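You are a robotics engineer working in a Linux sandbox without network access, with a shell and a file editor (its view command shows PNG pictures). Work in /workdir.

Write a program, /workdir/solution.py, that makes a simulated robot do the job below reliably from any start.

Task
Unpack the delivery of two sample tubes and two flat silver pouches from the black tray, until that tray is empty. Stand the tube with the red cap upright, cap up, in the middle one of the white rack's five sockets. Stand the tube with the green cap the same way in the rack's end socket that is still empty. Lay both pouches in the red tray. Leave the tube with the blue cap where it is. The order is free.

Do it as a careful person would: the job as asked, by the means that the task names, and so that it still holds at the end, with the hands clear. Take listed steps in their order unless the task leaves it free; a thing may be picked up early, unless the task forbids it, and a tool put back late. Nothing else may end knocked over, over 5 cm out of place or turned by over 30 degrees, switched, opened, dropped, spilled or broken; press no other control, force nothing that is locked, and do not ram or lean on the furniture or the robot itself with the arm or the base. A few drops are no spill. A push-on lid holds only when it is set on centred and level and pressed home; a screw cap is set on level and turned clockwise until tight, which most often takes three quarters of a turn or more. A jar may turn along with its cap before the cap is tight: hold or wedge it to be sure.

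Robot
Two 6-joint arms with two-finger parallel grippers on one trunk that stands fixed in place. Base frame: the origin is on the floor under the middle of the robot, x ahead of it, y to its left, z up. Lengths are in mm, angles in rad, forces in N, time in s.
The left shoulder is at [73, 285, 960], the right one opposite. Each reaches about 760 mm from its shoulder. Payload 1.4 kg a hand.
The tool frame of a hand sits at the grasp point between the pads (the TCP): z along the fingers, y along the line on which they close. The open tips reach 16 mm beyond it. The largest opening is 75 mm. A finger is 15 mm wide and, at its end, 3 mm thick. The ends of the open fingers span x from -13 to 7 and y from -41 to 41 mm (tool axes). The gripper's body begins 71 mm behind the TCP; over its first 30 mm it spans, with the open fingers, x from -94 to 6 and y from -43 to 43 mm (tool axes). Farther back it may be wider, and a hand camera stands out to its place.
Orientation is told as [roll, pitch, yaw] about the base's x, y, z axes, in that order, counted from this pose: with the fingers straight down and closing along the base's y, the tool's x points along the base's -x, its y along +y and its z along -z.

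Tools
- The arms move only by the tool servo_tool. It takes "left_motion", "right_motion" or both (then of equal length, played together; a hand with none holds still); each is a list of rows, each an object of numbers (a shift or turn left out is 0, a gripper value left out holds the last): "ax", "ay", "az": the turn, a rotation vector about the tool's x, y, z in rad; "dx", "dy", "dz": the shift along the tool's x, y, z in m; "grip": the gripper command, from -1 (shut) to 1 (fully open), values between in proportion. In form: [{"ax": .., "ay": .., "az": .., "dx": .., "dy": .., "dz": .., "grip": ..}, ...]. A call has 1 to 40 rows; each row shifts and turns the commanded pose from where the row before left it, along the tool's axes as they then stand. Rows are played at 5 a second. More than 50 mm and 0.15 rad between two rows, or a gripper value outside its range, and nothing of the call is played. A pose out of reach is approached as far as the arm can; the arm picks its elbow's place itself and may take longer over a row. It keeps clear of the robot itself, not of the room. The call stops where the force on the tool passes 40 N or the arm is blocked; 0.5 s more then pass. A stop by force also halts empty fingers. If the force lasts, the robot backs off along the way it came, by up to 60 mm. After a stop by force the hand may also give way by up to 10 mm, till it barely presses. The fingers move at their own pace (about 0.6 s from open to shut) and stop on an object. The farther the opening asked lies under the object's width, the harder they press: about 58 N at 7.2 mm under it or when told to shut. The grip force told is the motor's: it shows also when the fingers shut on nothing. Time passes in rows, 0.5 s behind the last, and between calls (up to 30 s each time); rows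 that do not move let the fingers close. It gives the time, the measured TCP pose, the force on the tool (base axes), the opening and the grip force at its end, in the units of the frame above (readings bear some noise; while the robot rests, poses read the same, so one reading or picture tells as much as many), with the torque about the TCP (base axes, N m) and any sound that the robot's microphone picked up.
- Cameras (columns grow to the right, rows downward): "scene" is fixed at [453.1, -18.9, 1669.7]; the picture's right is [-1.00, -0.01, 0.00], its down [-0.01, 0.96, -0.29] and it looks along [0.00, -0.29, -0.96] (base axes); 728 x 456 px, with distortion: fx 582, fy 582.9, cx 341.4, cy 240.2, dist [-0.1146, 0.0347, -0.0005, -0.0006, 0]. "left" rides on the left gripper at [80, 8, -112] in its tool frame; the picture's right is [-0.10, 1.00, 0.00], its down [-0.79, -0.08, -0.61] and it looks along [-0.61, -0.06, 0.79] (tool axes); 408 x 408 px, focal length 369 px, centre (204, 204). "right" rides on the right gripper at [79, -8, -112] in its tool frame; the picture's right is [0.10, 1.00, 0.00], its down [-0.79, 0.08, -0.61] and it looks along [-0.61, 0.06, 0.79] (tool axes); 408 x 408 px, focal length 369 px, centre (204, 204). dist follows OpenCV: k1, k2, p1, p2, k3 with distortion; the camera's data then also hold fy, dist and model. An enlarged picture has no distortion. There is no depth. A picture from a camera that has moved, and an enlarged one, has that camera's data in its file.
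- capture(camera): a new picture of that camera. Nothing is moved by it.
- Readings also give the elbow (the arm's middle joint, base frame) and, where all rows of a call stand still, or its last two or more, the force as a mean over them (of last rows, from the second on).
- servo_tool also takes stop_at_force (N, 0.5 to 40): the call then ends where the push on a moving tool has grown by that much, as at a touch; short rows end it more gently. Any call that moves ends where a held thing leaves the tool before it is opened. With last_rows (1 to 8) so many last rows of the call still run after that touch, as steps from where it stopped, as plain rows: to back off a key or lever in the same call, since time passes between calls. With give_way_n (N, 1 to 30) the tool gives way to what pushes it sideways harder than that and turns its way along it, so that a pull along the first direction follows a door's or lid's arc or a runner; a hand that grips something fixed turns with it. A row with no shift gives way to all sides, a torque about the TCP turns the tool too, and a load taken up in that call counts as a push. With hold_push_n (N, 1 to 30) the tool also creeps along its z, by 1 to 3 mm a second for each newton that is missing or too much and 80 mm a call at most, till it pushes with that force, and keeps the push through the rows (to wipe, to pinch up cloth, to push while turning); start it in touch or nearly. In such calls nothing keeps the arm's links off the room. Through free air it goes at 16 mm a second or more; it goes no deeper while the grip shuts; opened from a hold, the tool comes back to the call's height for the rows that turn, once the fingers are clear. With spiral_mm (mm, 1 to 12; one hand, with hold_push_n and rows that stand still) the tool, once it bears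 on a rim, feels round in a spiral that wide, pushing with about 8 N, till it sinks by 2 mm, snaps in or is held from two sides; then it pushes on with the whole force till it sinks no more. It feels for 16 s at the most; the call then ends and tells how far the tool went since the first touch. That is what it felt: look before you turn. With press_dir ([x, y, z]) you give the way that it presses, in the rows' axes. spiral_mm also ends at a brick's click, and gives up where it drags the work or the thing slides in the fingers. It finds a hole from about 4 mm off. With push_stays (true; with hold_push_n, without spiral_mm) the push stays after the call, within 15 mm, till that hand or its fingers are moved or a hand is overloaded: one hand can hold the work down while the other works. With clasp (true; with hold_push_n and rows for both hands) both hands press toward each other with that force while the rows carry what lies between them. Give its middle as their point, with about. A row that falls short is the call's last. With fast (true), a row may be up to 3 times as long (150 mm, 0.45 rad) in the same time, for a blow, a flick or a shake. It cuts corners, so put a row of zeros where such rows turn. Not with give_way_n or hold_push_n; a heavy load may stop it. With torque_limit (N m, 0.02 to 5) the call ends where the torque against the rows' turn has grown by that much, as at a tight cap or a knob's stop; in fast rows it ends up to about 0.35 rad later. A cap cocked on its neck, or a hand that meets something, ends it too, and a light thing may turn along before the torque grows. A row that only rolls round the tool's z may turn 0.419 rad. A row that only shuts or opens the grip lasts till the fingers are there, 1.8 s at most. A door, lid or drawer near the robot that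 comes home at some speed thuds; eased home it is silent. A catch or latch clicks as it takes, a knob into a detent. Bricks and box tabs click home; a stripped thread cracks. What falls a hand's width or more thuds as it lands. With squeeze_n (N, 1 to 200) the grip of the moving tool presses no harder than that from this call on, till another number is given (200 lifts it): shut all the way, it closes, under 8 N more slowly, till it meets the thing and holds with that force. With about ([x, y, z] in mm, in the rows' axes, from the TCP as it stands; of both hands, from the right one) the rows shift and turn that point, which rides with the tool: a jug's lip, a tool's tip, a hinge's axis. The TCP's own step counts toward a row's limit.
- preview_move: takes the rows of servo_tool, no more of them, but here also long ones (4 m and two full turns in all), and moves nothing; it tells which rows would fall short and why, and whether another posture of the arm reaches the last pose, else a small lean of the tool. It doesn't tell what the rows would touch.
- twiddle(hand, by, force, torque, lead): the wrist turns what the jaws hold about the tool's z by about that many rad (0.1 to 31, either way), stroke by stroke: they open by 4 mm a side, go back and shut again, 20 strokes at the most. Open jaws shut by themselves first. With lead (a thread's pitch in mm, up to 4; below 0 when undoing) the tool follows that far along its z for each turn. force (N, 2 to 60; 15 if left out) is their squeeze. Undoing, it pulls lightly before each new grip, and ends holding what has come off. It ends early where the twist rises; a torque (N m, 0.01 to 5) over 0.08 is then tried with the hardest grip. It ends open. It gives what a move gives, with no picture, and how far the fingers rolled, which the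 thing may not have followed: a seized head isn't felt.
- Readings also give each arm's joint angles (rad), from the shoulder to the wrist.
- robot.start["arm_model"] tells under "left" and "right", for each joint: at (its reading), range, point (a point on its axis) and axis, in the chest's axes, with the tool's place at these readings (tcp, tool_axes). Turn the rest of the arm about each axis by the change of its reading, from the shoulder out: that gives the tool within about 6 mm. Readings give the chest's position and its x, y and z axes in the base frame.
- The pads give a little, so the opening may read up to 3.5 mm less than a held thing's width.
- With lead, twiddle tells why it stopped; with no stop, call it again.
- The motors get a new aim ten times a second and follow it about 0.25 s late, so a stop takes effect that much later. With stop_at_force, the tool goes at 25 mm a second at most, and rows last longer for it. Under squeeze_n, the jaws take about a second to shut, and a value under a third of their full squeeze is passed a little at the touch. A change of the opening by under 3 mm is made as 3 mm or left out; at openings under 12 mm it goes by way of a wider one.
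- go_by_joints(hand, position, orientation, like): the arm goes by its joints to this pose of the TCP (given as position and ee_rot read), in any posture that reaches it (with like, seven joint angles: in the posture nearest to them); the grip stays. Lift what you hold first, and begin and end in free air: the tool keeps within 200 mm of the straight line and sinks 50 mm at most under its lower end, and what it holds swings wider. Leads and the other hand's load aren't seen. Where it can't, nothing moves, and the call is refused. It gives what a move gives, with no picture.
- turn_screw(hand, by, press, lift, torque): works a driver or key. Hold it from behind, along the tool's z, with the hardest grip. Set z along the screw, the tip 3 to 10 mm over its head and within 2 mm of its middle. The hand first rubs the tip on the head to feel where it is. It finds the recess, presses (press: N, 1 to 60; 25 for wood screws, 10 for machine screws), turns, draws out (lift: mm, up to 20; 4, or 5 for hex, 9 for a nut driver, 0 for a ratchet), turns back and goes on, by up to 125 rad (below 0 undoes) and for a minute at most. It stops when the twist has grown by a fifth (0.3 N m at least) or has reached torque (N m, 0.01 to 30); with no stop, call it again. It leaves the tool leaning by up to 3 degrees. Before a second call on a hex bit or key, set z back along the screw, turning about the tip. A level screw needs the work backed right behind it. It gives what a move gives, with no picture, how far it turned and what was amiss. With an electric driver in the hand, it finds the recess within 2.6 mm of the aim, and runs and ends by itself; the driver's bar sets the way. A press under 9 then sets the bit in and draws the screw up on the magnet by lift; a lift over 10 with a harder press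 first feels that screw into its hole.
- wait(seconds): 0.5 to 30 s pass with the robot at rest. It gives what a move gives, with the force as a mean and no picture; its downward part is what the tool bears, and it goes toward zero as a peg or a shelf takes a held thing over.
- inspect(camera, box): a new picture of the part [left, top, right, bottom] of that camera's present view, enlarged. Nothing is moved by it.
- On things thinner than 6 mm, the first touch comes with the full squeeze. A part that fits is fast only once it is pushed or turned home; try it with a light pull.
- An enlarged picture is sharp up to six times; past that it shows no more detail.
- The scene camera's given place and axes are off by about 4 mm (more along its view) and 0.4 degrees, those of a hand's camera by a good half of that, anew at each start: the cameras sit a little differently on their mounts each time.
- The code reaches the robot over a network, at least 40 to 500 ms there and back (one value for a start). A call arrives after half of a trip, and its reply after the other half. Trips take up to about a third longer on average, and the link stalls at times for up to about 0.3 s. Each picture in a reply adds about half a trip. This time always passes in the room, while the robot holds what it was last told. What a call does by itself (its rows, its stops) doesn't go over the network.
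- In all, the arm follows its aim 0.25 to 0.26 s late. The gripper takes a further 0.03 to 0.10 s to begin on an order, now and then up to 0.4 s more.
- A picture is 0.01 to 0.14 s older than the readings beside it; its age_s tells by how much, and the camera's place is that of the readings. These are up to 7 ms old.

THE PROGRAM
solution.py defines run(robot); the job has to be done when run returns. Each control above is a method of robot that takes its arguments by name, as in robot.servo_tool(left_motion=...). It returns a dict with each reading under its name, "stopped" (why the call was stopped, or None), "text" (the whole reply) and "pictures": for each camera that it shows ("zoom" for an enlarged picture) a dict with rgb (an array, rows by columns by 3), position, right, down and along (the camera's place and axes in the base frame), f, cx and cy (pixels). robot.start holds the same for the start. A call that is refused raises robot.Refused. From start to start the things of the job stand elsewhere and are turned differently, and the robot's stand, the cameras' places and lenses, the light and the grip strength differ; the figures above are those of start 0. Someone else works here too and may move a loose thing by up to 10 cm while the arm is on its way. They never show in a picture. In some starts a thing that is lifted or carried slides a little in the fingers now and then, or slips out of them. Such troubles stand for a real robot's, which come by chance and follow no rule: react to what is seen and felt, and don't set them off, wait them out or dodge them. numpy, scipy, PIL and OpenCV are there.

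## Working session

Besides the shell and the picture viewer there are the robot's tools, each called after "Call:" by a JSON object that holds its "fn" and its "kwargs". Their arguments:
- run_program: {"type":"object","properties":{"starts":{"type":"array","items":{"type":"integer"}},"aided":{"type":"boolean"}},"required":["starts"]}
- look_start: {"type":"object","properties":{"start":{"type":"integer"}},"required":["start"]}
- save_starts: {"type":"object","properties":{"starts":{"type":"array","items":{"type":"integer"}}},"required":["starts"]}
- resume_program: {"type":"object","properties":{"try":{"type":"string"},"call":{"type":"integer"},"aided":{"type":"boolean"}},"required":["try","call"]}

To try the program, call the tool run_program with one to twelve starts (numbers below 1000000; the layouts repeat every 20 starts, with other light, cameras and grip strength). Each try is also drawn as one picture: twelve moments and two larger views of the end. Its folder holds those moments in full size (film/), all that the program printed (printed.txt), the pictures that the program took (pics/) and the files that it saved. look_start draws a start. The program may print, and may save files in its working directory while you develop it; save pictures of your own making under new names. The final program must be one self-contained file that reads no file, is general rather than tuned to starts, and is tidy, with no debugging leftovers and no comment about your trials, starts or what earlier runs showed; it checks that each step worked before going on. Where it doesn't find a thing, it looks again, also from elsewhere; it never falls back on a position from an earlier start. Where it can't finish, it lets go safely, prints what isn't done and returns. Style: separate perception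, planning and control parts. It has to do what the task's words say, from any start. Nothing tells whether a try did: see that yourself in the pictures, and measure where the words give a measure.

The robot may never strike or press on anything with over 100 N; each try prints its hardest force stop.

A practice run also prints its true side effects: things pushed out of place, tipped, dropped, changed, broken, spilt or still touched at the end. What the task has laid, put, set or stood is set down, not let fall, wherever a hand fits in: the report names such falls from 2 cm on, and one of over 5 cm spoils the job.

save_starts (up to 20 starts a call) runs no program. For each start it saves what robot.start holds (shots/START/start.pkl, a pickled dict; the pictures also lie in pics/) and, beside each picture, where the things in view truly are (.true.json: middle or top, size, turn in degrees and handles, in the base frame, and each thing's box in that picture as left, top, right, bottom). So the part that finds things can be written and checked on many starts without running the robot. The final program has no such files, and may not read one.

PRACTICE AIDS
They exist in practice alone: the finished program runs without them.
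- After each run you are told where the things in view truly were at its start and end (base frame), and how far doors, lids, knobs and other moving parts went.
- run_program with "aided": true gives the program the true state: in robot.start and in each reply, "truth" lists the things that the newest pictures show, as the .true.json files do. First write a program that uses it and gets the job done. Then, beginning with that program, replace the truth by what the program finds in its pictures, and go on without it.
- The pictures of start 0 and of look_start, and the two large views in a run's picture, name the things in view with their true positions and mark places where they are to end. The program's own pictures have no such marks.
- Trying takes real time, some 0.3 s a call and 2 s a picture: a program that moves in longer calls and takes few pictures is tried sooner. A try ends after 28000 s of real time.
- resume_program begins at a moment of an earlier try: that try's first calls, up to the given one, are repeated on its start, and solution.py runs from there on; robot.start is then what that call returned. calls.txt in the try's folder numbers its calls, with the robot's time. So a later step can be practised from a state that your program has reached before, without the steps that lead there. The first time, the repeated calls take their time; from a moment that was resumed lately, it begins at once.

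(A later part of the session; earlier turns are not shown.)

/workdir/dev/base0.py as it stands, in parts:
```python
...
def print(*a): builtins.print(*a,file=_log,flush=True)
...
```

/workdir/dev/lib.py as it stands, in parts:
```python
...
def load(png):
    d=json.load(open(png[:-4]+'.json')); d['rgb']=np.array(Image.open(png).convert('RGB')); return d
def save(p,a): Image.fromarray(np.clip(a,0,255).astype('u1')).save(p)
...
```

Call:
{"fn": "run_program", "kwargs": {"starts": [26,27,28,29,30,31], "aided": true}}

```text
start 26: the program ran to its end; ended at 610 s after 210 calls; force stops 0; side effects: none; picture: runs/019_start26/film.png
truly, at the start (base frame, mm): suspension tube middle [550.0, -460.0, 786.0], turned 0.0 degrees; tube rack third socket top [490.0, -350.0, 745.0], turned 0.0 degrees; suspension tube middle [430.0, -460.0, 786.0], turned 0.0 degrees; tube rack fifth socket top [570.0, -350.0, 745.0], turned 0.0 degrees; sample pouch middle [425.0, -600.0, 750.0]; tested tray middle [461.0, -185.0, 755.0], turned -178.0 degrees; sample pouch middle [555.0, -600.0, 750.0]; particle sizer cell door middle [369.0, 372.0, 962.0], turned to 0.0 degrees (shut 0.0, open 100.0); particle sizer bath lid middle [471.0, 138.0, 1197.0], turned to -0.0 degrees (shut 0.0, open 95.0); particle sizer feed key middle [352.0, 219.0, 925.0], slid to -0.0 (shut 0.0, open 3.0); particle sizer blank key middle [352.0, 178.0, 925.0], slid to -0.0 (shut 0.0, open 3.0); particle sizer sonic key middle [352.0, 137.0, 925.0], slid to -0.0 (shut 0.0, open 3.0); particle sizer run key middle [352.0, 96.0, 925.0], slid to -0.0 (shut 0.0, open 3.0); particle sizer drain key middle [352.0, 55.0, 925.0], slid to -0.0 (shut 0.0, open 3.0); lens cloth middle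 [538.0, 570.0, 1171.0], its own corners [[501.0, 458.0, 1169.0], [503.0, 460.0, 1171.0], [464.0, 656.0, 1172.0], [462.0, 655.0, 1171.0]], 52% lying open; accessory tray middle [490.0, -550.0, 754.0], turned 0.0 degrees
truly, at the end (base frame, mm): suspension tube middle [491.0, -348.0, 787.0], turned 10.0 degrees; tube rack third socket top [490.0, -350.0, 745.0], turned 0.0 degrees; suspension tube middle [572.0, -347.0, 787.0], turned 16.0 degrees; tube rack fifth socket top [570.0, -350.0, 745.0], turned 0.0 degrees; sample pouch middle [449.0, -197.0, 762.0]; tested tray middle [461.0, -185.0, 755.0], turned -178.0 degrees; sample pouch middle [465.0, -162.0, 772.0]; particle sizer cell door middle [369.0, 372.0, 962.0], turned to 0.0 degrees (shut 0.0, open 100.0); particle sizer bath lid middle [471.0, 138.0, 1197.0], turned to -0.0 degrees (shut 0.0, open 95.0); particle sizer feed key middle [352.0, 219.0, 925.0], slid to -0.0 (shut 0.0, open 3.0); particle sizer blank key middle [352.0, 178.0, 925.0], slid to -0.0 (shut 0.0, open 3.0); particle sizer sonic key middle [352.0, 137.0, 925.0], slid to -0.0 (shut 0.0, open 3.0); particle sizer run key middle [352.0, 96.0, 925.0], slid to -0.0 (shut 0.0, open 3.0); suspension tube middle [410.0, -350.0, 787.0], turned 0.0 degrees; particle sizer drain key middle [352.0, 55.0, 925.0], slid to -0.0 (shut 0.0, open 3.0); lens cloth middle [538.0, 570.0, 1171.0], its own corners [[501.0, 458.0, 1169.0], [503.0, 460.0, 1171.0], [464.0, 656.0, 1172.0], [462.0, 655.0, 1171.0]], 52% lying open
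truly, parts that move: particle sizer cell door turns from 0 (shut) to 100 (open) degrees: 0 at the start, 0 to 0 on the way, 0 at the end; particle sizer bath lid turns from 0 (shut) to 95 (open) degrees: -0 at the start, -0 to -0 on the way, -0 at the end; particle sizer feed key slides from 0 (shut) to 3 (open) mm: -0 at the start, -0 to -0 on the way, -0 at the end; particle sizer blank key slides from 0 (shut) to 3 (open) mm: -0 at the start, -0 to -0 on the way, -0 at the end; particle sizer sonic key slides from 0 (shut) to 3 (open) mm: -0 at the start, -0 to -0 on the way, -0 at the end; particle sizer run key slides from 0 (shut) to 3 (open) mm: -0 at the start, -0 to -0 on the way, -0 at the end; particle sizer drain key slides from 0 (shut) to 3 (open) mm: -0 at the start, -0 to -0 on the way, -0 at the end; particle sizer power switch turns from -7 (shut) to 7 (open) degrees: 7 at the start, 7 to 7 on the way, 7 at the end
Starting afresh: the pouch isn't where it lay
Looking again: the fingers have no hold of the pouch
Starting afresh: the fingers have no hold of the pouch
Looking again: the fingers have no hold of the pouch
Starting afresh: the fingers have no hold of the pouch
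Looking again: the fingers have no hold of the pouch
Starting afresh: the fingers have no hold of the pouch
Looking again: the fingers have no hold of the pouch
Starting afresh: the fingers have no hold of the pouch
Looking again: the fingers have no hold of the pouch
Starting afresh: the fingers have no hold of the pouch
Not in place: the pouches

start 27: the program ran to its end; ended at 239 s after 101 calls; force stops 0; side effects: none; picture: runs/019_start27/film.png
truly, at the start (base frame, mm): suspension tube middle [550.0, -360.0, 786.0], turned 0.0 degrees; tube rack third socket top [490.0, -250.0, 745.0], turned 0.0 degrees; suspension tube middle [430.0, -360.0, 786.0], turned 0.0 degrees; tube rack fifth socket top [570.0, -250.0, 745.0], turned 0.0 degrees; sample pouch middle [425.0, -500.0, 750.0]; tested tray middle [502.0, -102.0, 755.0], turned -9.0 degrees; sample pouch middle [555.0, -500.0, 750.0]; particle sizer power switch middle [435.0, 110.0, 820.0], turned to 7.0 degrees (shut -7.0, open 7.0); suspension tube middle [410.0, -250.0, 787.0], turned 0.0 degrees; waste hose middle [355.0, 116.0, 641.0]; accessory tray middle [490.0, -450.0, 754.0], turned 0.0 degrees; tube rack middle [490.0, -250.0, 760.0], turned 0.0 degrees; supply hose middle [332.0, 225.0, 609.0]
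truly, at the end (base frame, mm): suspension tube middle [488.0, -250.0, 787.0], turned 17.0 degrees; suspension tube middle [570.0, -251.0, 787.0], turned 15.0 degrees; tube rack fifth socket top [570.0, -250.0, 745.0], turned 0.0 degrees; sample pouch middle [483.0, -132.0, 761.0]; tested tray middle [502.0, -102.0, 755.0], turned -9.0 degrees; sample pouch middle [505.0, -95.0, 769.0]; particle sizer power switch middle [435.0, 110.0, 820.0], turned to 7.0 degrees (shut -7.0, open 7.0); suspension tube middle [410.0, -250.0, 787.0], turned 0.0 degrees; accessory tray middle [491.0, -450.0, 754.0], turned 0.0 degrees; waste hose middle [355.0, 116.0, 641.0]; tube rack middle [490.0, -250.0, 760.0], turned 0.0 degrees
truly, parts that move: particle sizer power switch turns from -7 (shut) to 7 (open) degrees: 7 at the start, 7 to 7 on the way, 7 at the end
All is unpacked.

start 28: the program ran to its end; ended at 198 s after 107 calls; force stops 0; side effects: none; picture: runs/019_start28/film.png
truly, at the start (base frame, mm): suspension tube middle [550.0, -410.0, 786.0], turned 0.0 degrees; tube rack third socket top [490.0, -300.0, 745.0], turned 0.0 degrees; suspension tube middle [430.0, -410.0, 786.0], turned 0.0 degrees; tube rack fifth socket top [570.0, -300.0, 745.0], turned 0.0 degrees; sample pouch middle [425.0, -550.0, 750.0]; tested tray middle [483.0, -139.0, 755.0], turned -171.0 degrees; sample pouch middle [555.0, -550.0, 750.0]; suspension tube middle [410.0, -300.0, 787.0], turned 0.0 degrees; particle sizer power switch middle [435.0, 60.0, 820.0], turned to 7.0 degrees (shut -7.0, open 7.0); tube rack middle [490.0, -300.0, 760.0], turned 0.0 degrees; accessory tray middle [490.0, -500.0, 754.0], turned 0.0 degrees; waste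 hose middle [355.0, 66.0, 641.0]; supply hose middle [332.0, 175.0, 609.0]; particle sizer bath lid middle [471.0, 188.0, 1197.0], turned to -0.0 degrees (shut 0.0, open 95.0)
truly, at the end (base frame, mm): suspension tube middle [491.0, -300.0, 787.0], turned 15.0 degrees; suspension tube middle [572.0, -299.0, 787.0], turned 14.0 degrees; sample pouch middle [484.0, -172.0, 768.0]; tested tray middle [483.0, -139.0, 755.0], turned -171.0 degrees; sample pouch middle [487.0, -125.0, 770.0]; particle sizer power switch middle [435.0, 60.0, 820.0], turned to 7.0 degrees (shut -7.0, open 7.0); suspension tube middle [410.0, -299.0, 787.0], turned 0.0 degrees; accessory tray middle [490.0, -500.0, 754.0], turned 0.0 degrees; particle sizer bath lid middle [471.0, 188.0, 1197.0], turned to -0.0 degrees (shut 0.0, open 95.0); tube rack middle [490.0, -299.0, 760.0], turned 0.0 degrees; waste hose middle [355.0, 66.0, 641.0]; supply hose middle [332.0, 175.0, 609.0]
truly, parts that move: particle sizer power switch turns from -7 (shut) to 7 (open) degrees: 7 at the start, 7 to 7 on the way, 7 at the end; particle sizer bath lid turns from 0 (shut) to 95 (open) degrees: -0 at the start, -0 to -0 on the way, -0 at the end
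All is unpacked.

start 29: the program ran to its end; ended at 215 s after 97 calls; force stops 0; side effects: none; picture: runs/019_start29/film.png
truly, at the start (base frame, mm): suspension tube middle [600.0, -360.0, 786.0], turned 0.0 degrees; tube rack third socket top [540.0, -250.0, 745.0], turned 0.0 degrees; suspension tube middle [480.0, -360.0, 786.0], turned 0.0 degrees; tube rack fifth socket top [620.0, -250.0, 745.0], turned 0.0 degrees; sample pouch middle [475.0, -500.0, 750.0]; tested tray middle [476.0, -104.0, 755.0], turned 90.0 degrees; sample pouch middle [605.0, -500.0, 750.0]; suspension tube middle [460.0, -250.0, 787.0], turned 0.0 degrees; particle sizer power switch middle [485.0, 110.0, 820.0], turned to 7.0 degrees (shut -7.0, open 7.0); accessory tray middle [540.0, -450.0, 754.0], turned 0.0 degrees; tube rack middle [540.0, -250.0, 760.0], turned 0.0 degrees; waste hose middle [405.0, 116.0, 641.0]; supply hose middle [382.0, 225.0, 609.0]
truly, at the end (base frame, mm): suspension tube middle [541.0, -249.0, 787.0], turned 12.0 degrees; suspension tube middle [623.0, -248.0, 787.0], turned 14.0 degrees; tube rack fifth socket top [620.0, -250.0, 745.0], turned 0.0 degrees; sample pouch middle [455.0, -110.0, 761.0]; tested tray middle [476.0, -104.0, 755.0], turned 89.0 degrees; sample pouch middle [487.0, -98.0, 769.0]; particle sizer power switch middle [485.0, 110.0, 820.0], turned to 7.0 degrees (shut -7.0, open 7.0); suspension tube middle [460.0, -250.0, 787.0], turned 0.0 degrees; accessory tray middle [541.0, -450.0, 754.0], turned 0.0 degrees; waste hose middle [405.0, 116.0, 641.0]
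truly, parts that move: particle sizer power switch turns from -7 (shut) to 7 (open) degrees: 7 at the start, 7 to 7 on the way, 7 at the end; hot plate heat dial turns from 0 (shut) to 180 (open) degrees: 0 at the start, 0 to 0 on the way, 0 at the end
All is unpacked.

start 30: the program ran to its end; ended at 208 s after 94 calls; force stops 0; side effects: none; picture: runs/019_start30/film.png
truly, at the start (base frame, mm): suspension tube middle [550.0, -460.0, 786.0], turned 0.0 degrees; tube rack third socket top [490.0, -350.0, 745.0], turned 0.0 degrees; suspension tube middle [430.0, -460.0, 786.0], turned 0.0 degrees; tube rack fifth socket top [570.0, -350.0, 745.0], turned 0.0 degrees; sample pouch middle [425.0, -600.0, 750.0]; tested tray middle [539.0, -194.0, 755.0], turned -8.0 degrees; sample pouch middle [555.0, -600.0, 750.0]; particle sizer cell door middle [369.0, 372.0, 962.0], turned to 0.0 degrees (shut 0.0, open 100.0); suspension tube middle [410.0, -350.0, 787.0], turned 0.0 degrees; tube rack middle [490.0, -350.0, 760.0], turned 0.0 degrees; accessory tray middle [490.0, -550.0, 754.0], turned 0.0 degrees; particle sizer bath lid middle [471.0, 138.0, 1197.0], turned to -0.0 degrees (shut 0.0, open 95.0)
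truly, at the end (base frame, mm): suspension tube middle [492.0, -349.0, 787.0], turned 12.0 degrees; tube rack third socket top [490.0, -350.0, 745.0], turned 0.0 degrees; suspension tube middle [571.0, -349.0, 787.0], turned 17.0 degrees; tube rack fifth socket top [570.0, -350.0, 745.0], turned 0.0 degrees; sample pouch middle [533.0, -218.0, 761.0]; tested tray middle [539.0, -194.0, 755.0], turned -9.0 degrees; sample pouch middle [551.0, -179.0, 765.0]; particle sizer cell door middle [369.0, 372.0, 962.0], turned to 0.0 degrees (shut 0.0, open 100.0); suspension tube middle [410.0, -350.0, 787.0], turned 0.0 degrees; particle sizer bath lid middle [471.0, 138.0, 1197.0], turned to -0.0 degrees (shut 0.0, open 95.0); accessory tray middle [490.0, -550.0, 754.0], turned 0.0 degrees; tube rack middle [490.0, -350.0, 760.0], turned 0.0 degrees
truly, parts that move: particle sizer cell door turns from 0 (shut) to 100 (open) degrees: 0 at the start, 0 to 0 on the way, 0 at the end; particle sizer bath lid turns from 0 (shut) to 95 (open) degrees: -0 at the start, -0 to -0 on the way, -0 at the end; hot plate heat dial turns from 0 (shut) to 180 (open) degrees: 0 at the start, 0 to 0 on the way, 0 at the end; hot plate power switch turns from -7 (shut) to 7 (open) degrees: -7 at the start, -7 to -7 on the way, -7 at the end
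All is unpacked.

start 31: the program ran to its end; ended at 222 s after 95 calls; force stops 0; side effects: none; picture: runs/019_start31/film.png
truly, at the start (base frame, mm): suspension tube middle [550.0, -460.0, 786.0], turned 0.0 degrees; tube rack third socket top [490.0, -350.0, 745.0], turned 0.0 degrees; suspension tube middle [430.0, -460.0, 786.0], turned 0.0 degrees; tube rack fifth socket top [570.0, -350.0, 745.0], turned 0.0 degrees; sample pouch middle [425.0, -600.0, 750.0]; tested tray middle [427.0, -207.0, 755.0], turned -93.0 degrees; sample pouch middle [555.0, -600.0, 750.0]; particle sizer cell door middle [369.0, 372.0, 962.0], turned to -0.0 degrees (shut 0.0, open 100.0); suspension tube middle [410.0, -350.0, 787.0], turned 0.0 degrees; tube rack middle [490.0, -350.0, 760.0], turned 0.0 degrees; accessory tray middle [490.0, -550.0, 754.0], turned 0.0 degrees; particle sizer bath lid middle [471.0, 138.0, 1197.0], turned to -0.0 degrees (shut 0.0, open 95.0)
truly, at the end (base frame, mm): suspension tube middle [492.0, -349.0, 787.0], turned 11.0 degrees; tube rack third socket top [490.0, -350.0, 745.0], turned 0.0 degrees; suspension tube middle [571.0, -349.0, 787.0], turned 18.0 degrees; tube rack fifth socket top [570.0, -350.0, 745.0], turned 0.0 degrees; sample pouch middle [389.0, -202.0, 767.0]; tested tray middle [427.0, -207.0, 755.0], turned -93.0 degrees; sample pouch middle [441.0, -211.0, 771.0]; particle sizer cell door middle [369.0, 372.0, 962.0], turned to -0.0 degrees (shut 0.0, open 100.0); suspension tube middle [410.0, -350.0, 787.0], turned 0.0 degrees; particle sizer bath lid middle [471.0, 138.0, 1197.0], turned to -0.0 degrees (shut 0.0, open 95.0); accessory tray middle [491.0, -550.0, 754.0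], turned 0.0 degrees; tube rack middle [490.0, -350.0, 760.0], turned 0.0 degrees
truly, parts that move: particle sizer cell door turns from 0 (shut) to 100 (open) degrees: -0 at the start, -0 to -0 on the way, -0 at the end; particle sizer bath lid turns from 0 (shut) to 95 (open) degrees: -0 at the start, -0 to -0 on the way, -0 at the end; hot plate heat dial turns from 0 (shut) to 180 (open) degrees: 0 at the start, 0 to 0 on the way, 0 at the end; hot plate power switch turns from -7 (shut) to 7 (open) degrees: -7 at the start, -7 to -7 on the way, -7 at the end
All is unpacked.
```

```bash
cd /workdir; dev/sl.sh 019_start26 019_start27 019_start28 019_start29 019_start30 019_start31; python3 - <<'Q'
import pickle,numpy as np,cv2
from PIL import Image
ims=[]
for s in range(26,32):
    c=pickle.load(open(f'/workdir/runs/019_start{s}/calls.pkl','rb'))
    last=[r for n,kw,r in c if n=='capture' and kw['camera']=='scene'][-1]
    ims.append(np.asarray(last['pictures']['scene']['rgb']))
Image.fromarray(np.vstack([np.hstack(ims[i:i+2]) for i in (0,2,4)])).save('/tmp/m.png')
Q
```

```text
== 019_start26
 |#2 SURVEY ((<[ 419.9 -597.6 753.4] yaw-90.0>, 1.06), (<[ 549.9 -600.1 753.4] yaw-84.0>, 1.04)) foil=0.00 out=0.00 | TRUE tube rack (490.00, -350.00, 760.00) size (214.00, 60.00 | TRUE accessory tray (490.00, -550.00, 754.00) size (280.00, 
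#4 s0.1 SW[-1.7 0.4] s-0.41 s0.34 SW[0.7 3. ] |in [ -0.6 0.1 -14. ] |#24 SURVEY ((<[ 419.9 -597.6 753.4] yaw-90.0>, 1.05), (<[ 549.9 -600.1 753.4] yaw-84.0>, 1.04)) foil=0.00 out=0.00
#24 s0.5 SW[-1.4 -0.2] s-2.7 s-0.0 |in [ 1.4 0.1 -13.3] |#44 SURVEY ((<[ 419.9 -597.6 753.4] yaw-90.0>, 1.05), (<[ 549.9 -600.1 753.4] yaw-84.0>, 1.04)) foil=0.00 out=0.00
#44 | pinch 0.00 | seen=0.97 share=0.98 p8.5 p8.2 |#53 closed [ 1.6 -1.1 8.2] w23 o22 | lay 0.00 | T(460, -201, 897) | T(459, -201, 806) |#62 laid [ 0.6 0.2 17.5] w9 o13 | T(447, -189, 763) |#69 SURVEY ((<[ 549.9 -597.6 753.4] yaw-84.0>, 1.06)) foil=0.45 out=0.00
#69 | pinch 38.00 | seen=0.81 share=0.95 p4.4 p4.1 |#78 closed [10.5 -4.6 3.2] w22 o19 | lay 36.00 | T(456, -165, 902) | T(459, -164, 816) |#87 laid [ 3.7 1.6 13.8] w5 o7 | T(449, -197, 762) | T(465, -162, 772) |#94 SURVEY ((<[ 297.1 -613.5 753.4] yaw101.4>, 0.16)) foil=0.76 out=0.00
#94 | pinch 0.00 | seen=1.00 share=0.40 |#96 TROUBLE the pouch isn't where it lay |#100 SURVEY ((<[ 301.9 -621.4 753.4] yaw116.1>, 0.26)) foil=0.76 out=0.00
#100 | pinch 6.00 | seen=1.00 share=0.45 p4.6 p4.6 |#109 closed [ 6.6 -0.2 3.5] w49 o21 | lay 8.00 |#111 TROUBLE the fingers have no hold of the pouch | TRUE accessory tray (496.00, -549.00, 754.00) size (280.00, |#112 TROUBLE the fingers have no hold of the pouch |#113 laid [ 1.2 -2.1 46.1] w0 o6 |#122 SURVEY ((<[ 301.4 -620.1 753.4] yaw100.4>, 0.20)) foil=0.76 out=0.00
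#122 | pinch 0.00 | seen=1.00 share=0.44 p5.5 p5.1 |#131 closed [ 6.6 -0.5 4.2] w42 o17 | lay 0.00 |#133 TROUBLE the fingers have no hold of the pouch |#134 TROUBLE the fingers have no hold of the pouch |#135 laid [ 2. -2.3 47.1] w0 o7 |#144 SURVEY ((<[ 302.7 -622.3 753.4] yaw103.0>, 0.21)) foil=0.76 out=0.00
#144 | pinch 0.00 | seen=1.00 share=0.53 p7.1 p6.5 |#153 closed [ 7. -0.1 4.1] w47 o18 | lay 0.00 |#155 TROUBLE the fingers have no hold of the pouch |#156 TROUBLE the fingers have no hold of the pouch |#157 laid [ 1.6 -2.4 48. ] w1 o8 |#166 SURVEY ((<[ 303.6 -622.9 753.4] yaw98.9>, 0.20)) foil=0.76 out=0.00
#166 | pinch 0.00 | seen=1.00 share=0.49 p6.4 p6.3 |#175 closed [ 5.7 -1.7 4.1] w43 o18 | lay 0.00 |#177 TROUBLE the fingers have no hold of the pouch |#178 TROUBLE the fingers have no hold of the pouch |#179 laid [ 2.6 -3.3 48.3] w0 o8 |#188 SURVEY ((<[ 303.1 -621.1 753.4] yaw98.8>, 0.19)) foil=0.76 out=0.00
#188 | pinch 0.00 | seen=1.00 share=0.45 p5.5 p5.3 |#197 closed [ 6.7 -0.8 4.1] w45 o19 | lay 0.00 |#199 TROUBLE the fingers have no hold of the pouch |#200 TROUBLE the fingers have no hold of the pouch |#201 laid [ 2.4 -2.6 48.8] w0 o9 |#210 SURVEY ((<[ 304.3 -624.5 753.4] yaw100.7>, 0.21)) foil=0.76 out=0.00
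== 019_start27
 |#3 SURVEY ((<[ 430.1 -502.6 747. ] yaw-90.0>, 1.06), (<[ 560.1 -502.6 747. ] yaw-84.0>, 1.06)) foil=0.00 out=0.00
#5 s0.22 SW[-0.24, 0.02] s-0.04 s-0.08 |in [ 0.4 -0.7 -12.1] |#25 SURVEY ((<[ 432.6 -502.6 747. ] yaw-90.0>, 1.06), (<[ 560.1 -502.6 747. ] yaw-84.0>, 1.06)) foil=0.00 out=0.00
#25 s0.1 SW[-0.82, -0.46] s-0.24 s-0.07 SW[-0.7 1.2] |in [-1.3 -0.4 -2.8] s0.16 SW[-0.81, 0.82] s-0.11 |in [ 1.5 -0.1 -10.1] |#51 SURVEY ((<[ 432.6 -502.6 747. ] yaw-90.0>, 1.06), (<[ 560.1 -502.6 747. ] yaw-84.0>, 1.06)) foil=0.00 out=0.00
#51 | pinch 0.00 | seen=0.95 share=0.96 p5.6 p5.3 |#60 closed [ 1.3 -0.6 5.3] w25 o17 | lay 4.00 | T(492, -125, 902) | T(498, -120, 806) |#69 laid [ 3.1 0.9 23.9] w3 o19 | T(496, -117, 757) |#76 SURVEY ((<[ 560.1 -502.6 747. ] yaw-84.0>, 1.07)) foil=0.90 out=0.00
#76 | pinch 28.00 | seen=0.86 share=0.94 p5. p4.8 |#85 closed [12.7 -6.5 6.4] w23 o20 | lay 32.00 | T(506, -82, 899) | T(507, -81, 816) |#94 laid [ 7.7 2.8 18.7] w8 o19 | T(483, -132, 761) | T(505, -95, 769) |#101 SURVEY () foil=1.07 out=0.00
== 019_start28
 |#3 SURVEY ((<[ 427.5 -547.6 752.9] yaw-90.0>, 1.06), (<[ 557.5 -550.1 752.9] yaw-84.0>, 1.03)) foil=0.00 out=0.00
#5 s0.32 SW[-0.7, 0.15] s-0.16 SW[0.58, 0.42] s-0.07 |in [ 0.2 0.7 -11.7] |#25 SURVEY ((<[ 427.5 -547.6 752.9] yaw-90.0>, 1.06), (<[ 557.5 -550.1 752.9] yaw-84.0>, 1.03)) foil=0.00 out=0.00
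#25 s0.9 SW[0.74, -0.18] s-11.9 SW[-0.5 -2. ] s-9.9 |in [ 9.3 0.4 -1.1] s0.01 SW[0.32, -0.9] s-0.07 SW[ 1. -1.5] |in [ 0.7 -0. -1.9] s0.01 SW[-0.39, -0.35] s-0.06 SW[ 1. -1.4] |in [ 0.5 0.6 -11.3] |#57 SURVEY ((<[ 427.5 -547.6 752.9] yaw-90.0>, 1.06), (<[ 557.5 -550.1 752.9] yaw-84.0>, 1.03)) foil=0.00 out=0.00
#57 | pinch 0.00 | seen=0.94 share=0.97 p1.5 p1.2 |#66 closed [ 5.8 -0.4 1.2] w24 o12 | lay 0.00 | T(491, -166, 909) | T(490, -165, 820) |#75 laid [ 0.6 -0.6 13.7] w10 o8 | T(486, -168, 769) |#82 SURVEY ((<[ 557.5 -550.1 752.9] yaw-84.0>, 1.03)) foil=0.61 out=0.00
#82 | pinch 26.00 | seen=0.84 share=0.96 p2. p1.4 |#91 closed [ 8.6 -3.9 2.5] w26 o16 | lay 28.00 | T(484, -119, 900) | T(487, -118, 816) |#100 laid [ 6.6 2.1 17.1] w6 o10 | T(484, -172, 768) | T(487, -125, 770) |#107 SURVEY () foil=1.07 out=0.00
== 019_start29
 |#3 SURVEY ((<[ 482.4 -502.6 740.7] yaw-90.0>, 1.07), (<[ 612.4 -502.6 740.7] yaw-84.0>, 1.05)) foil=0.00 out=0.00 | TRUE tube rack (540.00, -250.00, 760.00) size (214.00, 60.00
#5 s0.28 SW[-0.85, 0.5] s0.12 s0.16 SW[0.44, -0.03] |in [ -0.5 -0.2 -11.2] |#25 SURVEY ((<[ 482.4 -502.6 740.7] yaw-90.0>, 1.07), (<[ 612.4 -502.6 740.7] yaw-84.0>, 1.06)) foil=0.00 out=0.00
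#25 s0.4 SW[0.21, -0.32] s0.06 s-0.12 |in [ 1.6 0.5 -13.2] |#45 SURVEY ((<[ 482.4 -502.6 740.7] yaw-90.0>, 1.07), (<[ 612.4 -502.6 740.7] yaw-84.0>, 1.06)) foil=0.00 out=0.00
#45 | pinch 0.00 | seen=0.91 share=0.97 p6.5 p6.2 |#55 closed [2.2 2.3 5.7] w21 o20 | lay 0.00 | T(456, -106, 903) | T(456, -106, 818) |#65 laid [-1.8 0.1 13.7] w11 o5 | T(462, -108, 764) |#72 SURVEY ((<[ 612.4 -502.6 740.7] yaw-84.0>, 1.07)) foil=0.49 out=0.00
#72 | pinch 36.00 | seen=0.88 share=0.95 p4. p3.1 |#81 closed [ 7.3 -3. 2.4] w23 o15 | lay 36.00 | T(483, -93, 891) | T(486, -93, 813) |#90 laid [ 0.9 1.3 14.7] w14 o8 | T(455, -110, 761) | T(487, -98, 769) |#97 SURVEY () foil=0.81 out=0.00
== 019_start30
 |#2 SURVEY ((<[ 414.9 -592.4 745.6] yaw-90.0>, 1.06), (<[ 544.9 -592.4 745.6] yaw-84.0>, 1.04)) foil=0.00 out=0.00
#4 s-0. SW[-2.4 0.1] s-0.26 s-0.09 SW[0.1 2.3] |in [ -0.9 -0.5 -14.5] |#24 SURVEY ((<[ 414.9 -592.4 745.6] yaw-90.0>, 1.06), (<[ 544.9 -592.4 745.6] yaw-84.0>, 1.03)) foil=0.00 out=0.00
#24 s0.4 SW[-1. 0.1] s-0.06 s0.01 |in [ 2.1 -0.1 -12.9] |#44 SURVEY ((<[ 414.9 -592.4 745.6] yaw-90.0>, 1.06), (<[ 544.9 -592.4 745.6] yaw-84.0>, 1.04)) foil=0.00 out=0.00
#44 | pinch 0.00 | seen=0.94 share=0.96 p7.4 p7.2 |#53 closed [3.6 1.7 6.9] w22 o20 | lay 8.00 | T(535, -217, 905) | T(535, -216, 813) |#62 laid [ 2.8 -0.5 15.6] w11 o10 | T(535, -206, 764) |#69 SURVEY ((<[ 544.9 -592.4 745.6] yaw-84.0>, 1.04)) foil=0.47 out=0.00
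#69 | pinch 36.00 | seen=0.84 share=0.97 p5.1 p4.5 |#78 closed [ 6.6 -7.3 4.1] w26 o16 | lay 36.00 | T(544, -175, 897) | T(545, -174, 815) |#87 laid [ 2.5 0.4 14.7] w4 o7 | T(533, -218, 761) | T(551, -179, 765) |#94 SURVEY () foil=0.89 out=0.00
== 019_start31
 |#2 SURVEY ((<[ 424.8 -600.1 748.3] yaw-90.0>, 1.06), (<[ 554.8 -602.6 748.3] yaw-84.0>, 1.04)) foil=0.00 out=0.00
#4 s0.65 SW[-1.3 0.4] s-0.18 s-0.06 |in [ 0.9 0.2 -10.6] |#24 SURVEY ((<[ 424.8 -600.1 748.3] yaw-90.0>, 1.06), (<[ 554.8 -602.6 748.3] yaw-84.0>, 1.04)) foil=0.00 out=0.00
#24 s0.5 SW[-2.2 0.4] s-0.01 s-0.04 |in [ -0. 0.9 -13.3] |#44 SURVEY ((<[ 424.8 -600.1 748.3] yaw-90.0>, 1.06), (<[ 554.8 -602.6 748.3] yaw-84.0>, 1.04)) foil=0.00 out=0.00
#44 | pinch 0.00 | seen=0.98 share=0.95 p3.1 p2.6 |#53 closed [0.3 1.2 2.5] w23 o16 | lay 0.00 | T(401, -204, 898) | T(403, -203, 812) |#62 laid [ 3.3 -0. 20.7] w6 o15 | T(389, -201, 767) |#69 SURVEY ((<[ 554.8 -602.6 748.3] yaw-84.0>, 1.04)) foil=0.53 out=0.00
#69 | pinch 34.00 | seen=0.86 share=0.95 p3.1 p1.8 p1.6 |#79 closed [10.5 -4.3 2.9] w22 o23 | lay 28.00 | T(445, -212, 915) | T(448, -211, 824) |#88 laid [ 1.5 0.2 13.2] w9 o7 | T(441, -211, 771) |#95 SURVEY () foil=1.09 out=0.00
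```

View /tmp/m.png

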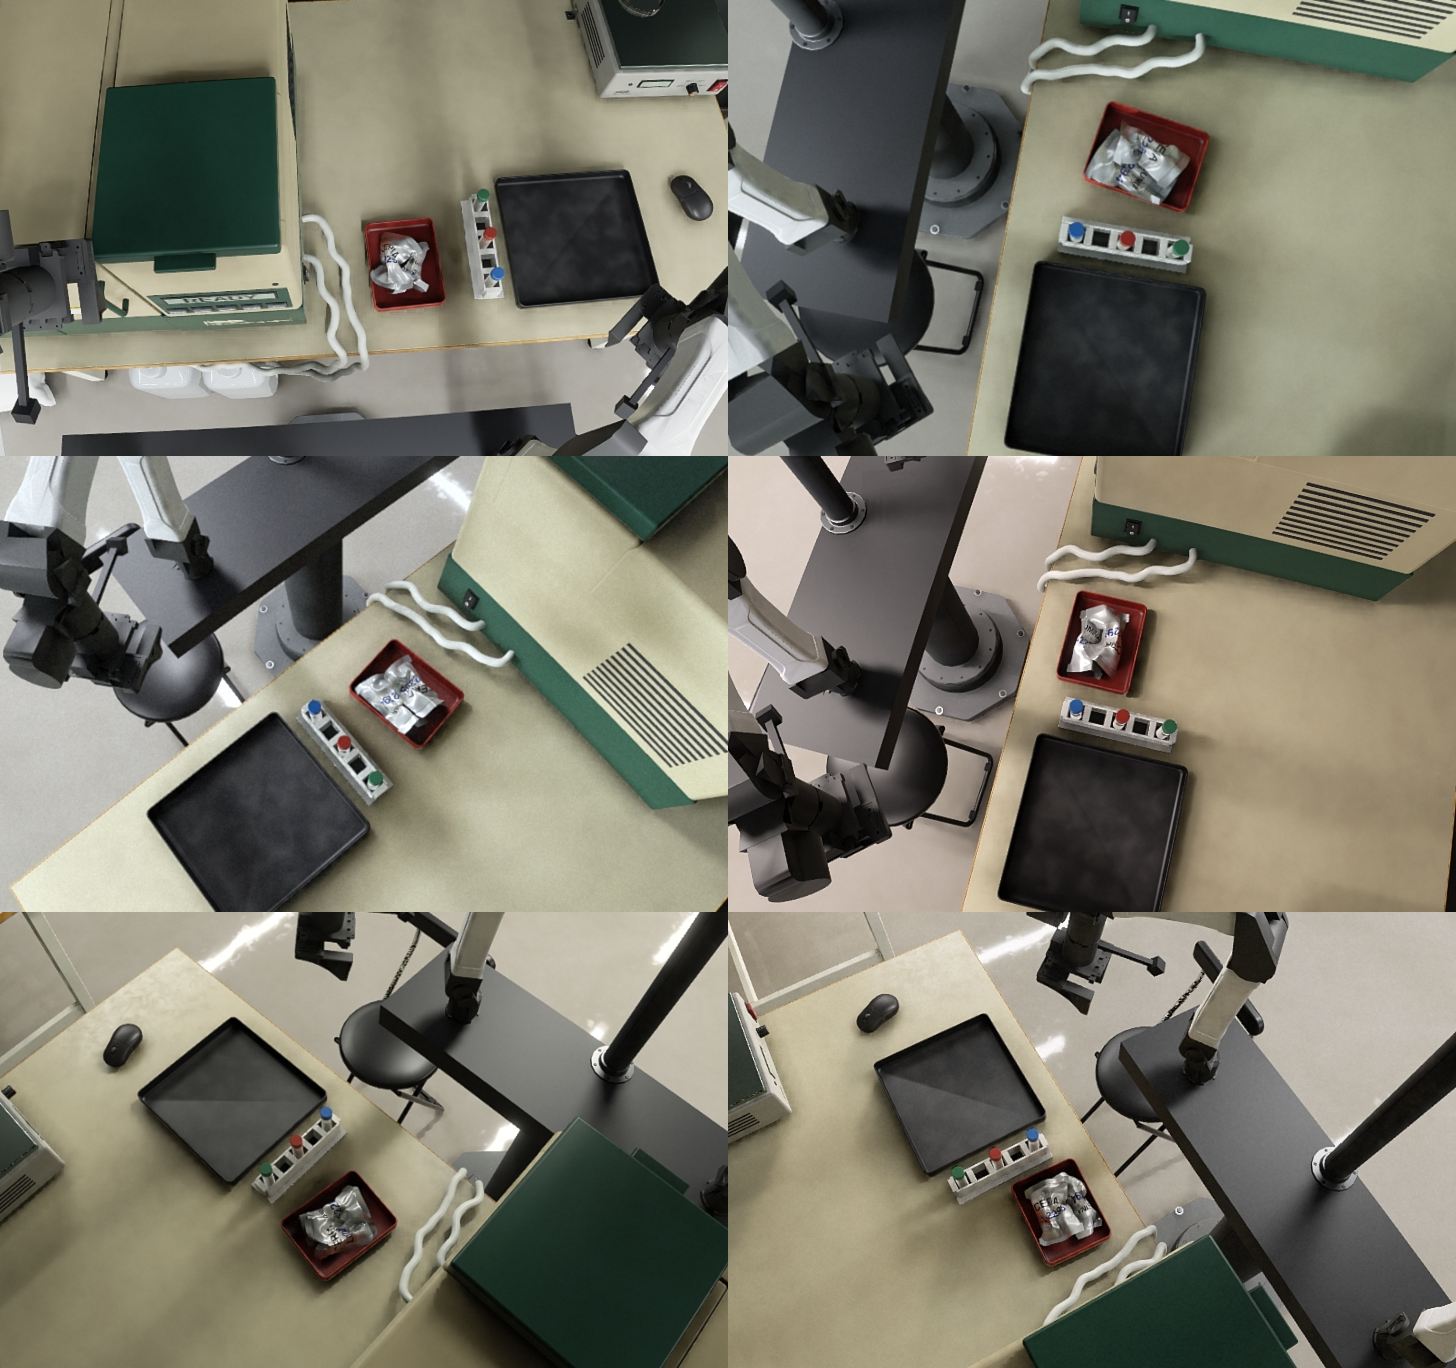

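```bash
cd /workdir; ls runs/019_start28 runs/019_start28/film; cat /tmp/t4.py; python3 - <<'Q'
import pickle,numpy as np,cv2
from PIL import Image
c=pickle.load(open(f'/workdir/runs/019_start26/calls.pkl','rb'))
sc=[(i,np.asarray(r['pictures']['scene']['rgb'])) for i,(n,kw,r) in enumerate(c) if n=='capture' and kw['camera']=='scene']
ims=[cv2.resize(im[200:456,472:728],None,fx=1.5,fy=1.5) for i,im in (sc[0],sc[3],sc[4])]
print([i for i,_ in sc])
Image.fromarray(np.hstack(ims)).save('/tmp/m.png')
Q
```

```text
runs/019_start28:
calls.pkl
calls.txt
film
film.png
log.txt
pics
printed.txt
solution.py

runs/019_start28/film:
00_0s.png
01_11s.png
02_29s.png
03_39s.png
04_51s.png
05_70s.png
06_84s.png
07_113s.png
08_139s.png
09_152s.png
10_184s.png
11_198s.png
exec(open('/workdir/dev/lib.py').read())
def note(*a,**k): pass
ims=[]
for run in sys.argv[1:]:
    run,*only=run.split(':')
    c=pickle.load(open(f'/workdir/runs/{run}/calls.pkl','rb')); r=Replay(run); lk=Lookout(r,Arm(r,'right'))
    idx=[k for k,x in enumerate(c) if x[0]=='capture' and x[1]['camera']=='scene']
    for i in ([idx[0]]+[int(o) for o in only[0].split(',')] if only else [idx[0],idx[-1]]):
        v=View(c[i][2]['pictures']['scene']); lk.scene=lambda: v; lk.survey()
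        b=lk.fixtures['black tray'].p; pl=Plan(v,lk.bench+12,((b[0]-200,b[1]-170),(b[0]+200,b[1]+480)),2)
        im=(pl.redraw(v.rgb)*1.2).clip(0,255).astype('u1').copy()
        def draw(spots,col):
            m=np.zeros(im.shape[:2],'u1')
            for p in spots: cv2.circle(m,(int((p[0]-pl.x[0,0])/2),int((p[1]-pl.y[0,0])/2)),1,1,-1)
            cv2.drawContours(im,cv2.findContours(m,cv2.RETR_EXTERNAL,cv2.CHAIN_APPROX_NONE)[0],-1,col,1)
        for p in lk.pouches+[o for o in [lk.overhang()] if o]:
            draw(p.spots,(0,255,0)); a,b2=[tuple(int(t) for t in ((q[0]-pl.x[0,0])/2,(q[1]-pl.y[0,0])/2)) for q in p.pose.outer([[-20,0,0],[20,0,0]])]; cv2.line(im,a,b2,(255,0,255),2)
        draw(lk.foil_in_tray,(0,255,255))
        im=im[::-1][:324,:200].copy(); cv2.putText(im,f'{run[-2:]}#{i} a{lk.arrivals}',(3,14),0,.45,(255,255,0))
        print(run,i,[(p.pose.p[:2].round(),round(pouch_share(p.spots),2)) for p in lk.pouches],round(pouch_share(lk.foil_in_tray),2))
        if i!=idx[0] or not only: ims.append(im)
while len(ims)%9: ims.append(ims[0]*0)
save('/tmp/m.png',np.vstack([np.hstack(ims[i:i+9]) for i in range(0,len(ims),9)]))
[2, 24, 44, 69, 94, 100, 112, 122, 134, 144, 156, 166, 178, 188, 200, 210]
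```

View /tmp/m.png

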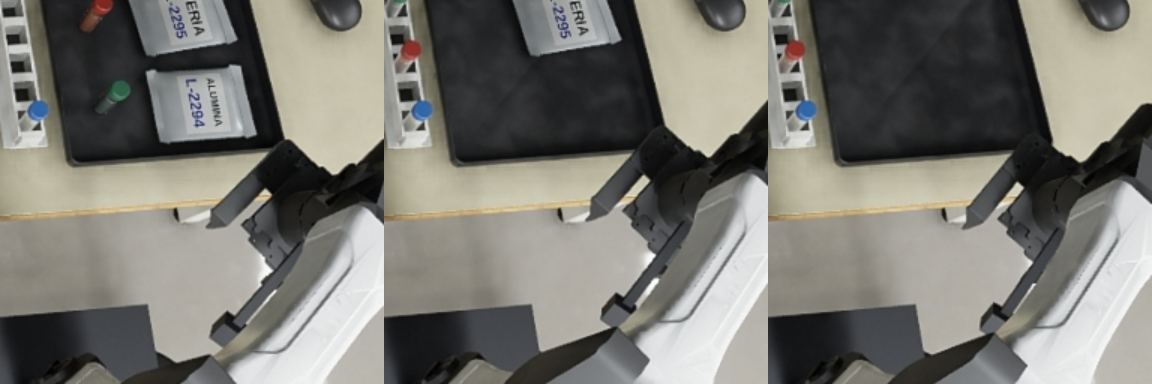

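View /workdir/runs/019_start28/film.png

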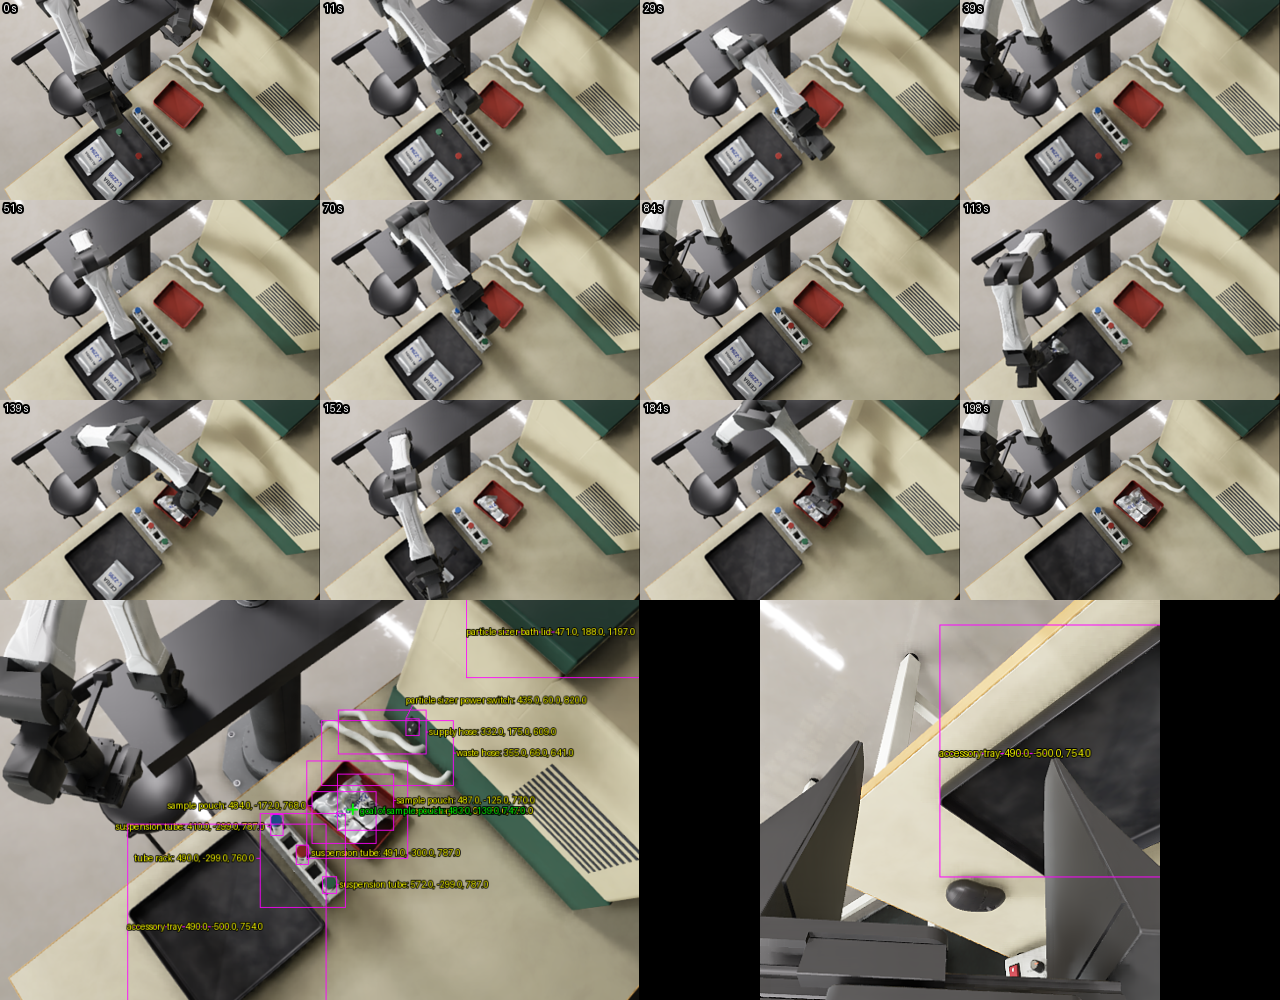

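```bash
cd /workdir; grep -h "TRUE sample pouch" runs/019_start2[6-9]/log.txt runs/019_start3*/log.txt | awk '{print}' | cut -c1-150 | grep -v ", [89][0-9][0-9].00) size"; python3 dev/caps.py 5 0.75 019_start28:57-107 019_start27:60-76; grep -n "" runs/019_start28/calls.txt | sed -n 57,84p | cut -c1-150
```

```text
[132s #69]       TRUE sample pouch (447.00, -189.00, 763.00) size None yaw None tilt None None
[212s #94]       TRUE sample pouch (449.00, -197.00, 762.00) size None yaw None tilt None None
[212s #94]       TRUE sample pouch (465.00, -162.00, 772.00) size None yaw None tilt None None
[161s #76]       TRUE sample pouch (496.00, -117.00, 757.00) size None yaw None tilt None None
[238s #101]       TRUE sample pouch (483.00, -132.00, 761.00) size None yaw None tilt None None
[238s #101]       TRUE sample pouch (505.00, -95.00, 769.00) size None yaw None tilt None None
[144s #82]       TRUE sample pouch (486.00, -168.00, 769.00) size None yaw None tilt None None
[198s #107]       TRUE sample pouch (484.00, -172.00, 768.00) size None yaw None tilt None None
[198s #107]       TRUE sample pouch (487.00, -125.00, 770.00) size None yaw None tilt None None
[141s #72]       TRUE sample pouch (462.00, -108.00, 764.00) size None yaw None tilt None None
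[215s #97]       TRUE sample pouch (455.00, -110.00, 761.00) size None yaw None tilt None None
[215s #97]       TRUE sample pouch (487.00, -98.00, 769.00) size None yaw None tilt None None
[139s #69]       TRUE sample pouch (535.00, -206.00, 764.00) size None yaw None tilt None None
[208s #94]       TRUE sample pouch (533.00, -218.00, 761.00) size None yaw None tilt None None
[208s #94]       TRUE sample pouch (551.00, -179.00, 765.00) size None yaw None tilt None None
[156s #69]       TRUE sample pouch (389.00, -201.00, 767.00) size None yaw None tilt None None
[221s #95]       TRUE sample pouch (441.00, -211.00, 771.00) size None yaw None tilt None None
57:57 83.5 s capture
58:58 87.8 s servo_tool
59:59 87.9 s capture
60:60 89.3 s servo_tool
61:61 90.9 s servo_tool
62:62 92.8 s servo_tool
63:63 94.0 s servo_tool
64:64 106.2 s servo_tool
65:65 109.5 s servo_tool
66:66 110.7 s servo_tool
67:67 113.1 s servo_tool
68:68 116.1 s servo_tool
69:69 120.7 s servo_tool
70:70 120.7 s capture
71:71 123.0 s servo_tool
72:72 123.0 s capture
73:73 125.0 s servo_tool
74:74 126.2 s servo_tool
75:75 127.9 s servo_tool
76:76 130.7 s servo_tool
77:77 132.7 s servo_tool
78:78 134.1 s servo_tool
79:79 138.7 s servo_tool
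80:80 140.2 s servo_tool
81:81 144.2 s servo_tool
82:82 144.3 s capture
83:83 149.3 s servo_tool
84:84 149.4 s capture
```

View /tmp/m.png

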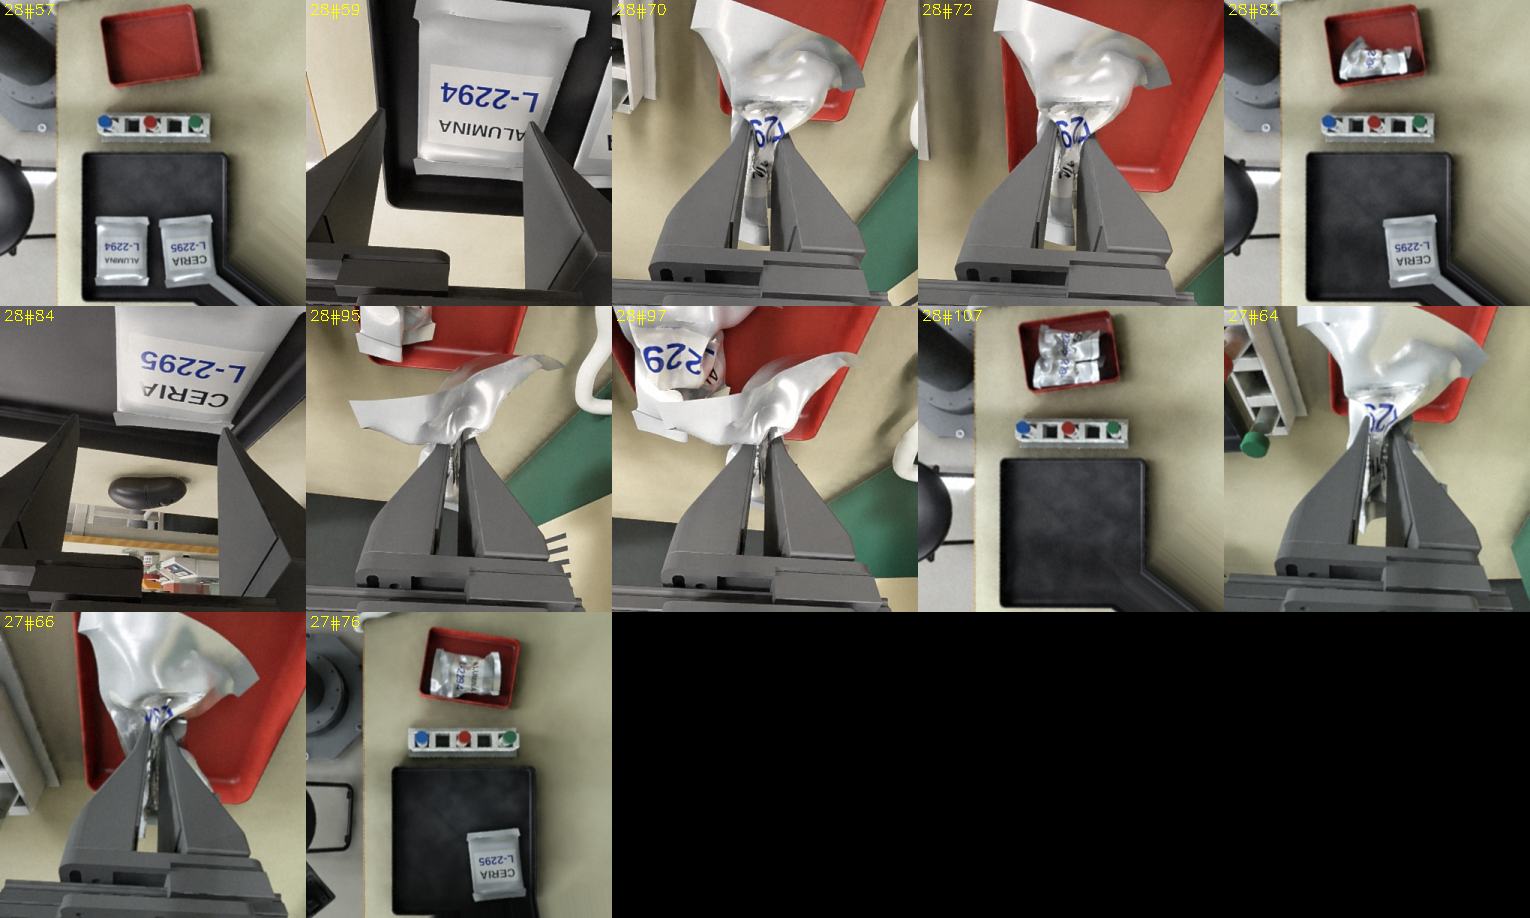

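```bash
cd /workdir; cat dev/which.py | cut -c1-300; ls dev; cat dev/p6.py
```

```text
_CAMS = {0: [453, -19, 1670], 1: [613, -207, 1674], 2: [639, 86, 1974], 3: [434, -368, 1707], 4: [630, -484, 1657], 5: [433, -478, 1680], 6: [343, 21, 1881], 7: [445, -408, 1681], 8: [400, 33, 1653], 9: [547, 16, 1654], 10: [818, 82, 1846], 12: [592, 20, 1641], 13: [465, -469, 1686], 14: [331, 57, 1
def which(robot):
    p = np.array(robot.start['pictures']['scene']['position'])
    return min(_CAMS, key=lambda k: np.linalg.norm(p - _CAMS[k]))
base0.py
build.sh
caps.py
debug.py
e1.py
e2.py
e3.py
e4.py
e5.py
e6.py
ends.py
fit0.py
lib.py
mont.py
p1.py
p2.py
p3.py
p4.py
p5.py
p6.py
p7.py
pl.sh
ps.sh
sl.sh
util.py
which.py
def run(robot):
    st = which(robot)
    job = Job(robot); arm, lk = job.arm, job.lookout
    if job.idle.pose.p[1] < 150: job.idle.move(folded_hand(job.idle.reach, -65 * DEG, 240, 90))
    job.look_round(); job.find_hand()
    sk = job.tasks[2]
    force = (6, 12, 24)[st % 3]
    paces = ((8, 8, 22, 22, 36, 36), (22, 22, 8, 8, 36, 36))[(st // 3) % 2]
    sk.CARRY_FORCE = force
    for k in range(2):
        lk.pouches = [p for p in lk.pouches if p.flat and not sk.tries(p)]
        if not lk.pouches: break
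        ws = []
        try:
            sk.take(); ws.append(('lift', arm.opening))
            sk.rise(160, pace=14); ws.append(('rise', arm.opening)); sk.check_hold()
            arm.reply = robot.wait(seconds=6); ws.append(('wait', arm.opening)); sk.check_hold()
            home = arm.target
            hand = job.planner.laying(job.room(), 1, sk.held); above = job.planner.raised(hand, hand.p[2] + 160)
            for i, pace in enumerate(paces):
                sk.travel((above, home)[i % 2], pouch_spheres(sk.held), pace=pace); ws.append((pace, arm.opening)); sk.check_hold()
        except Trouble as t:
            pass
        note('RESULT', st, k, 'F', force, ' '.join(f'{a}:{w:.0f}' for a, w in ws))
        job.let_go(sk)
        if k == 0: job.look_round()
```

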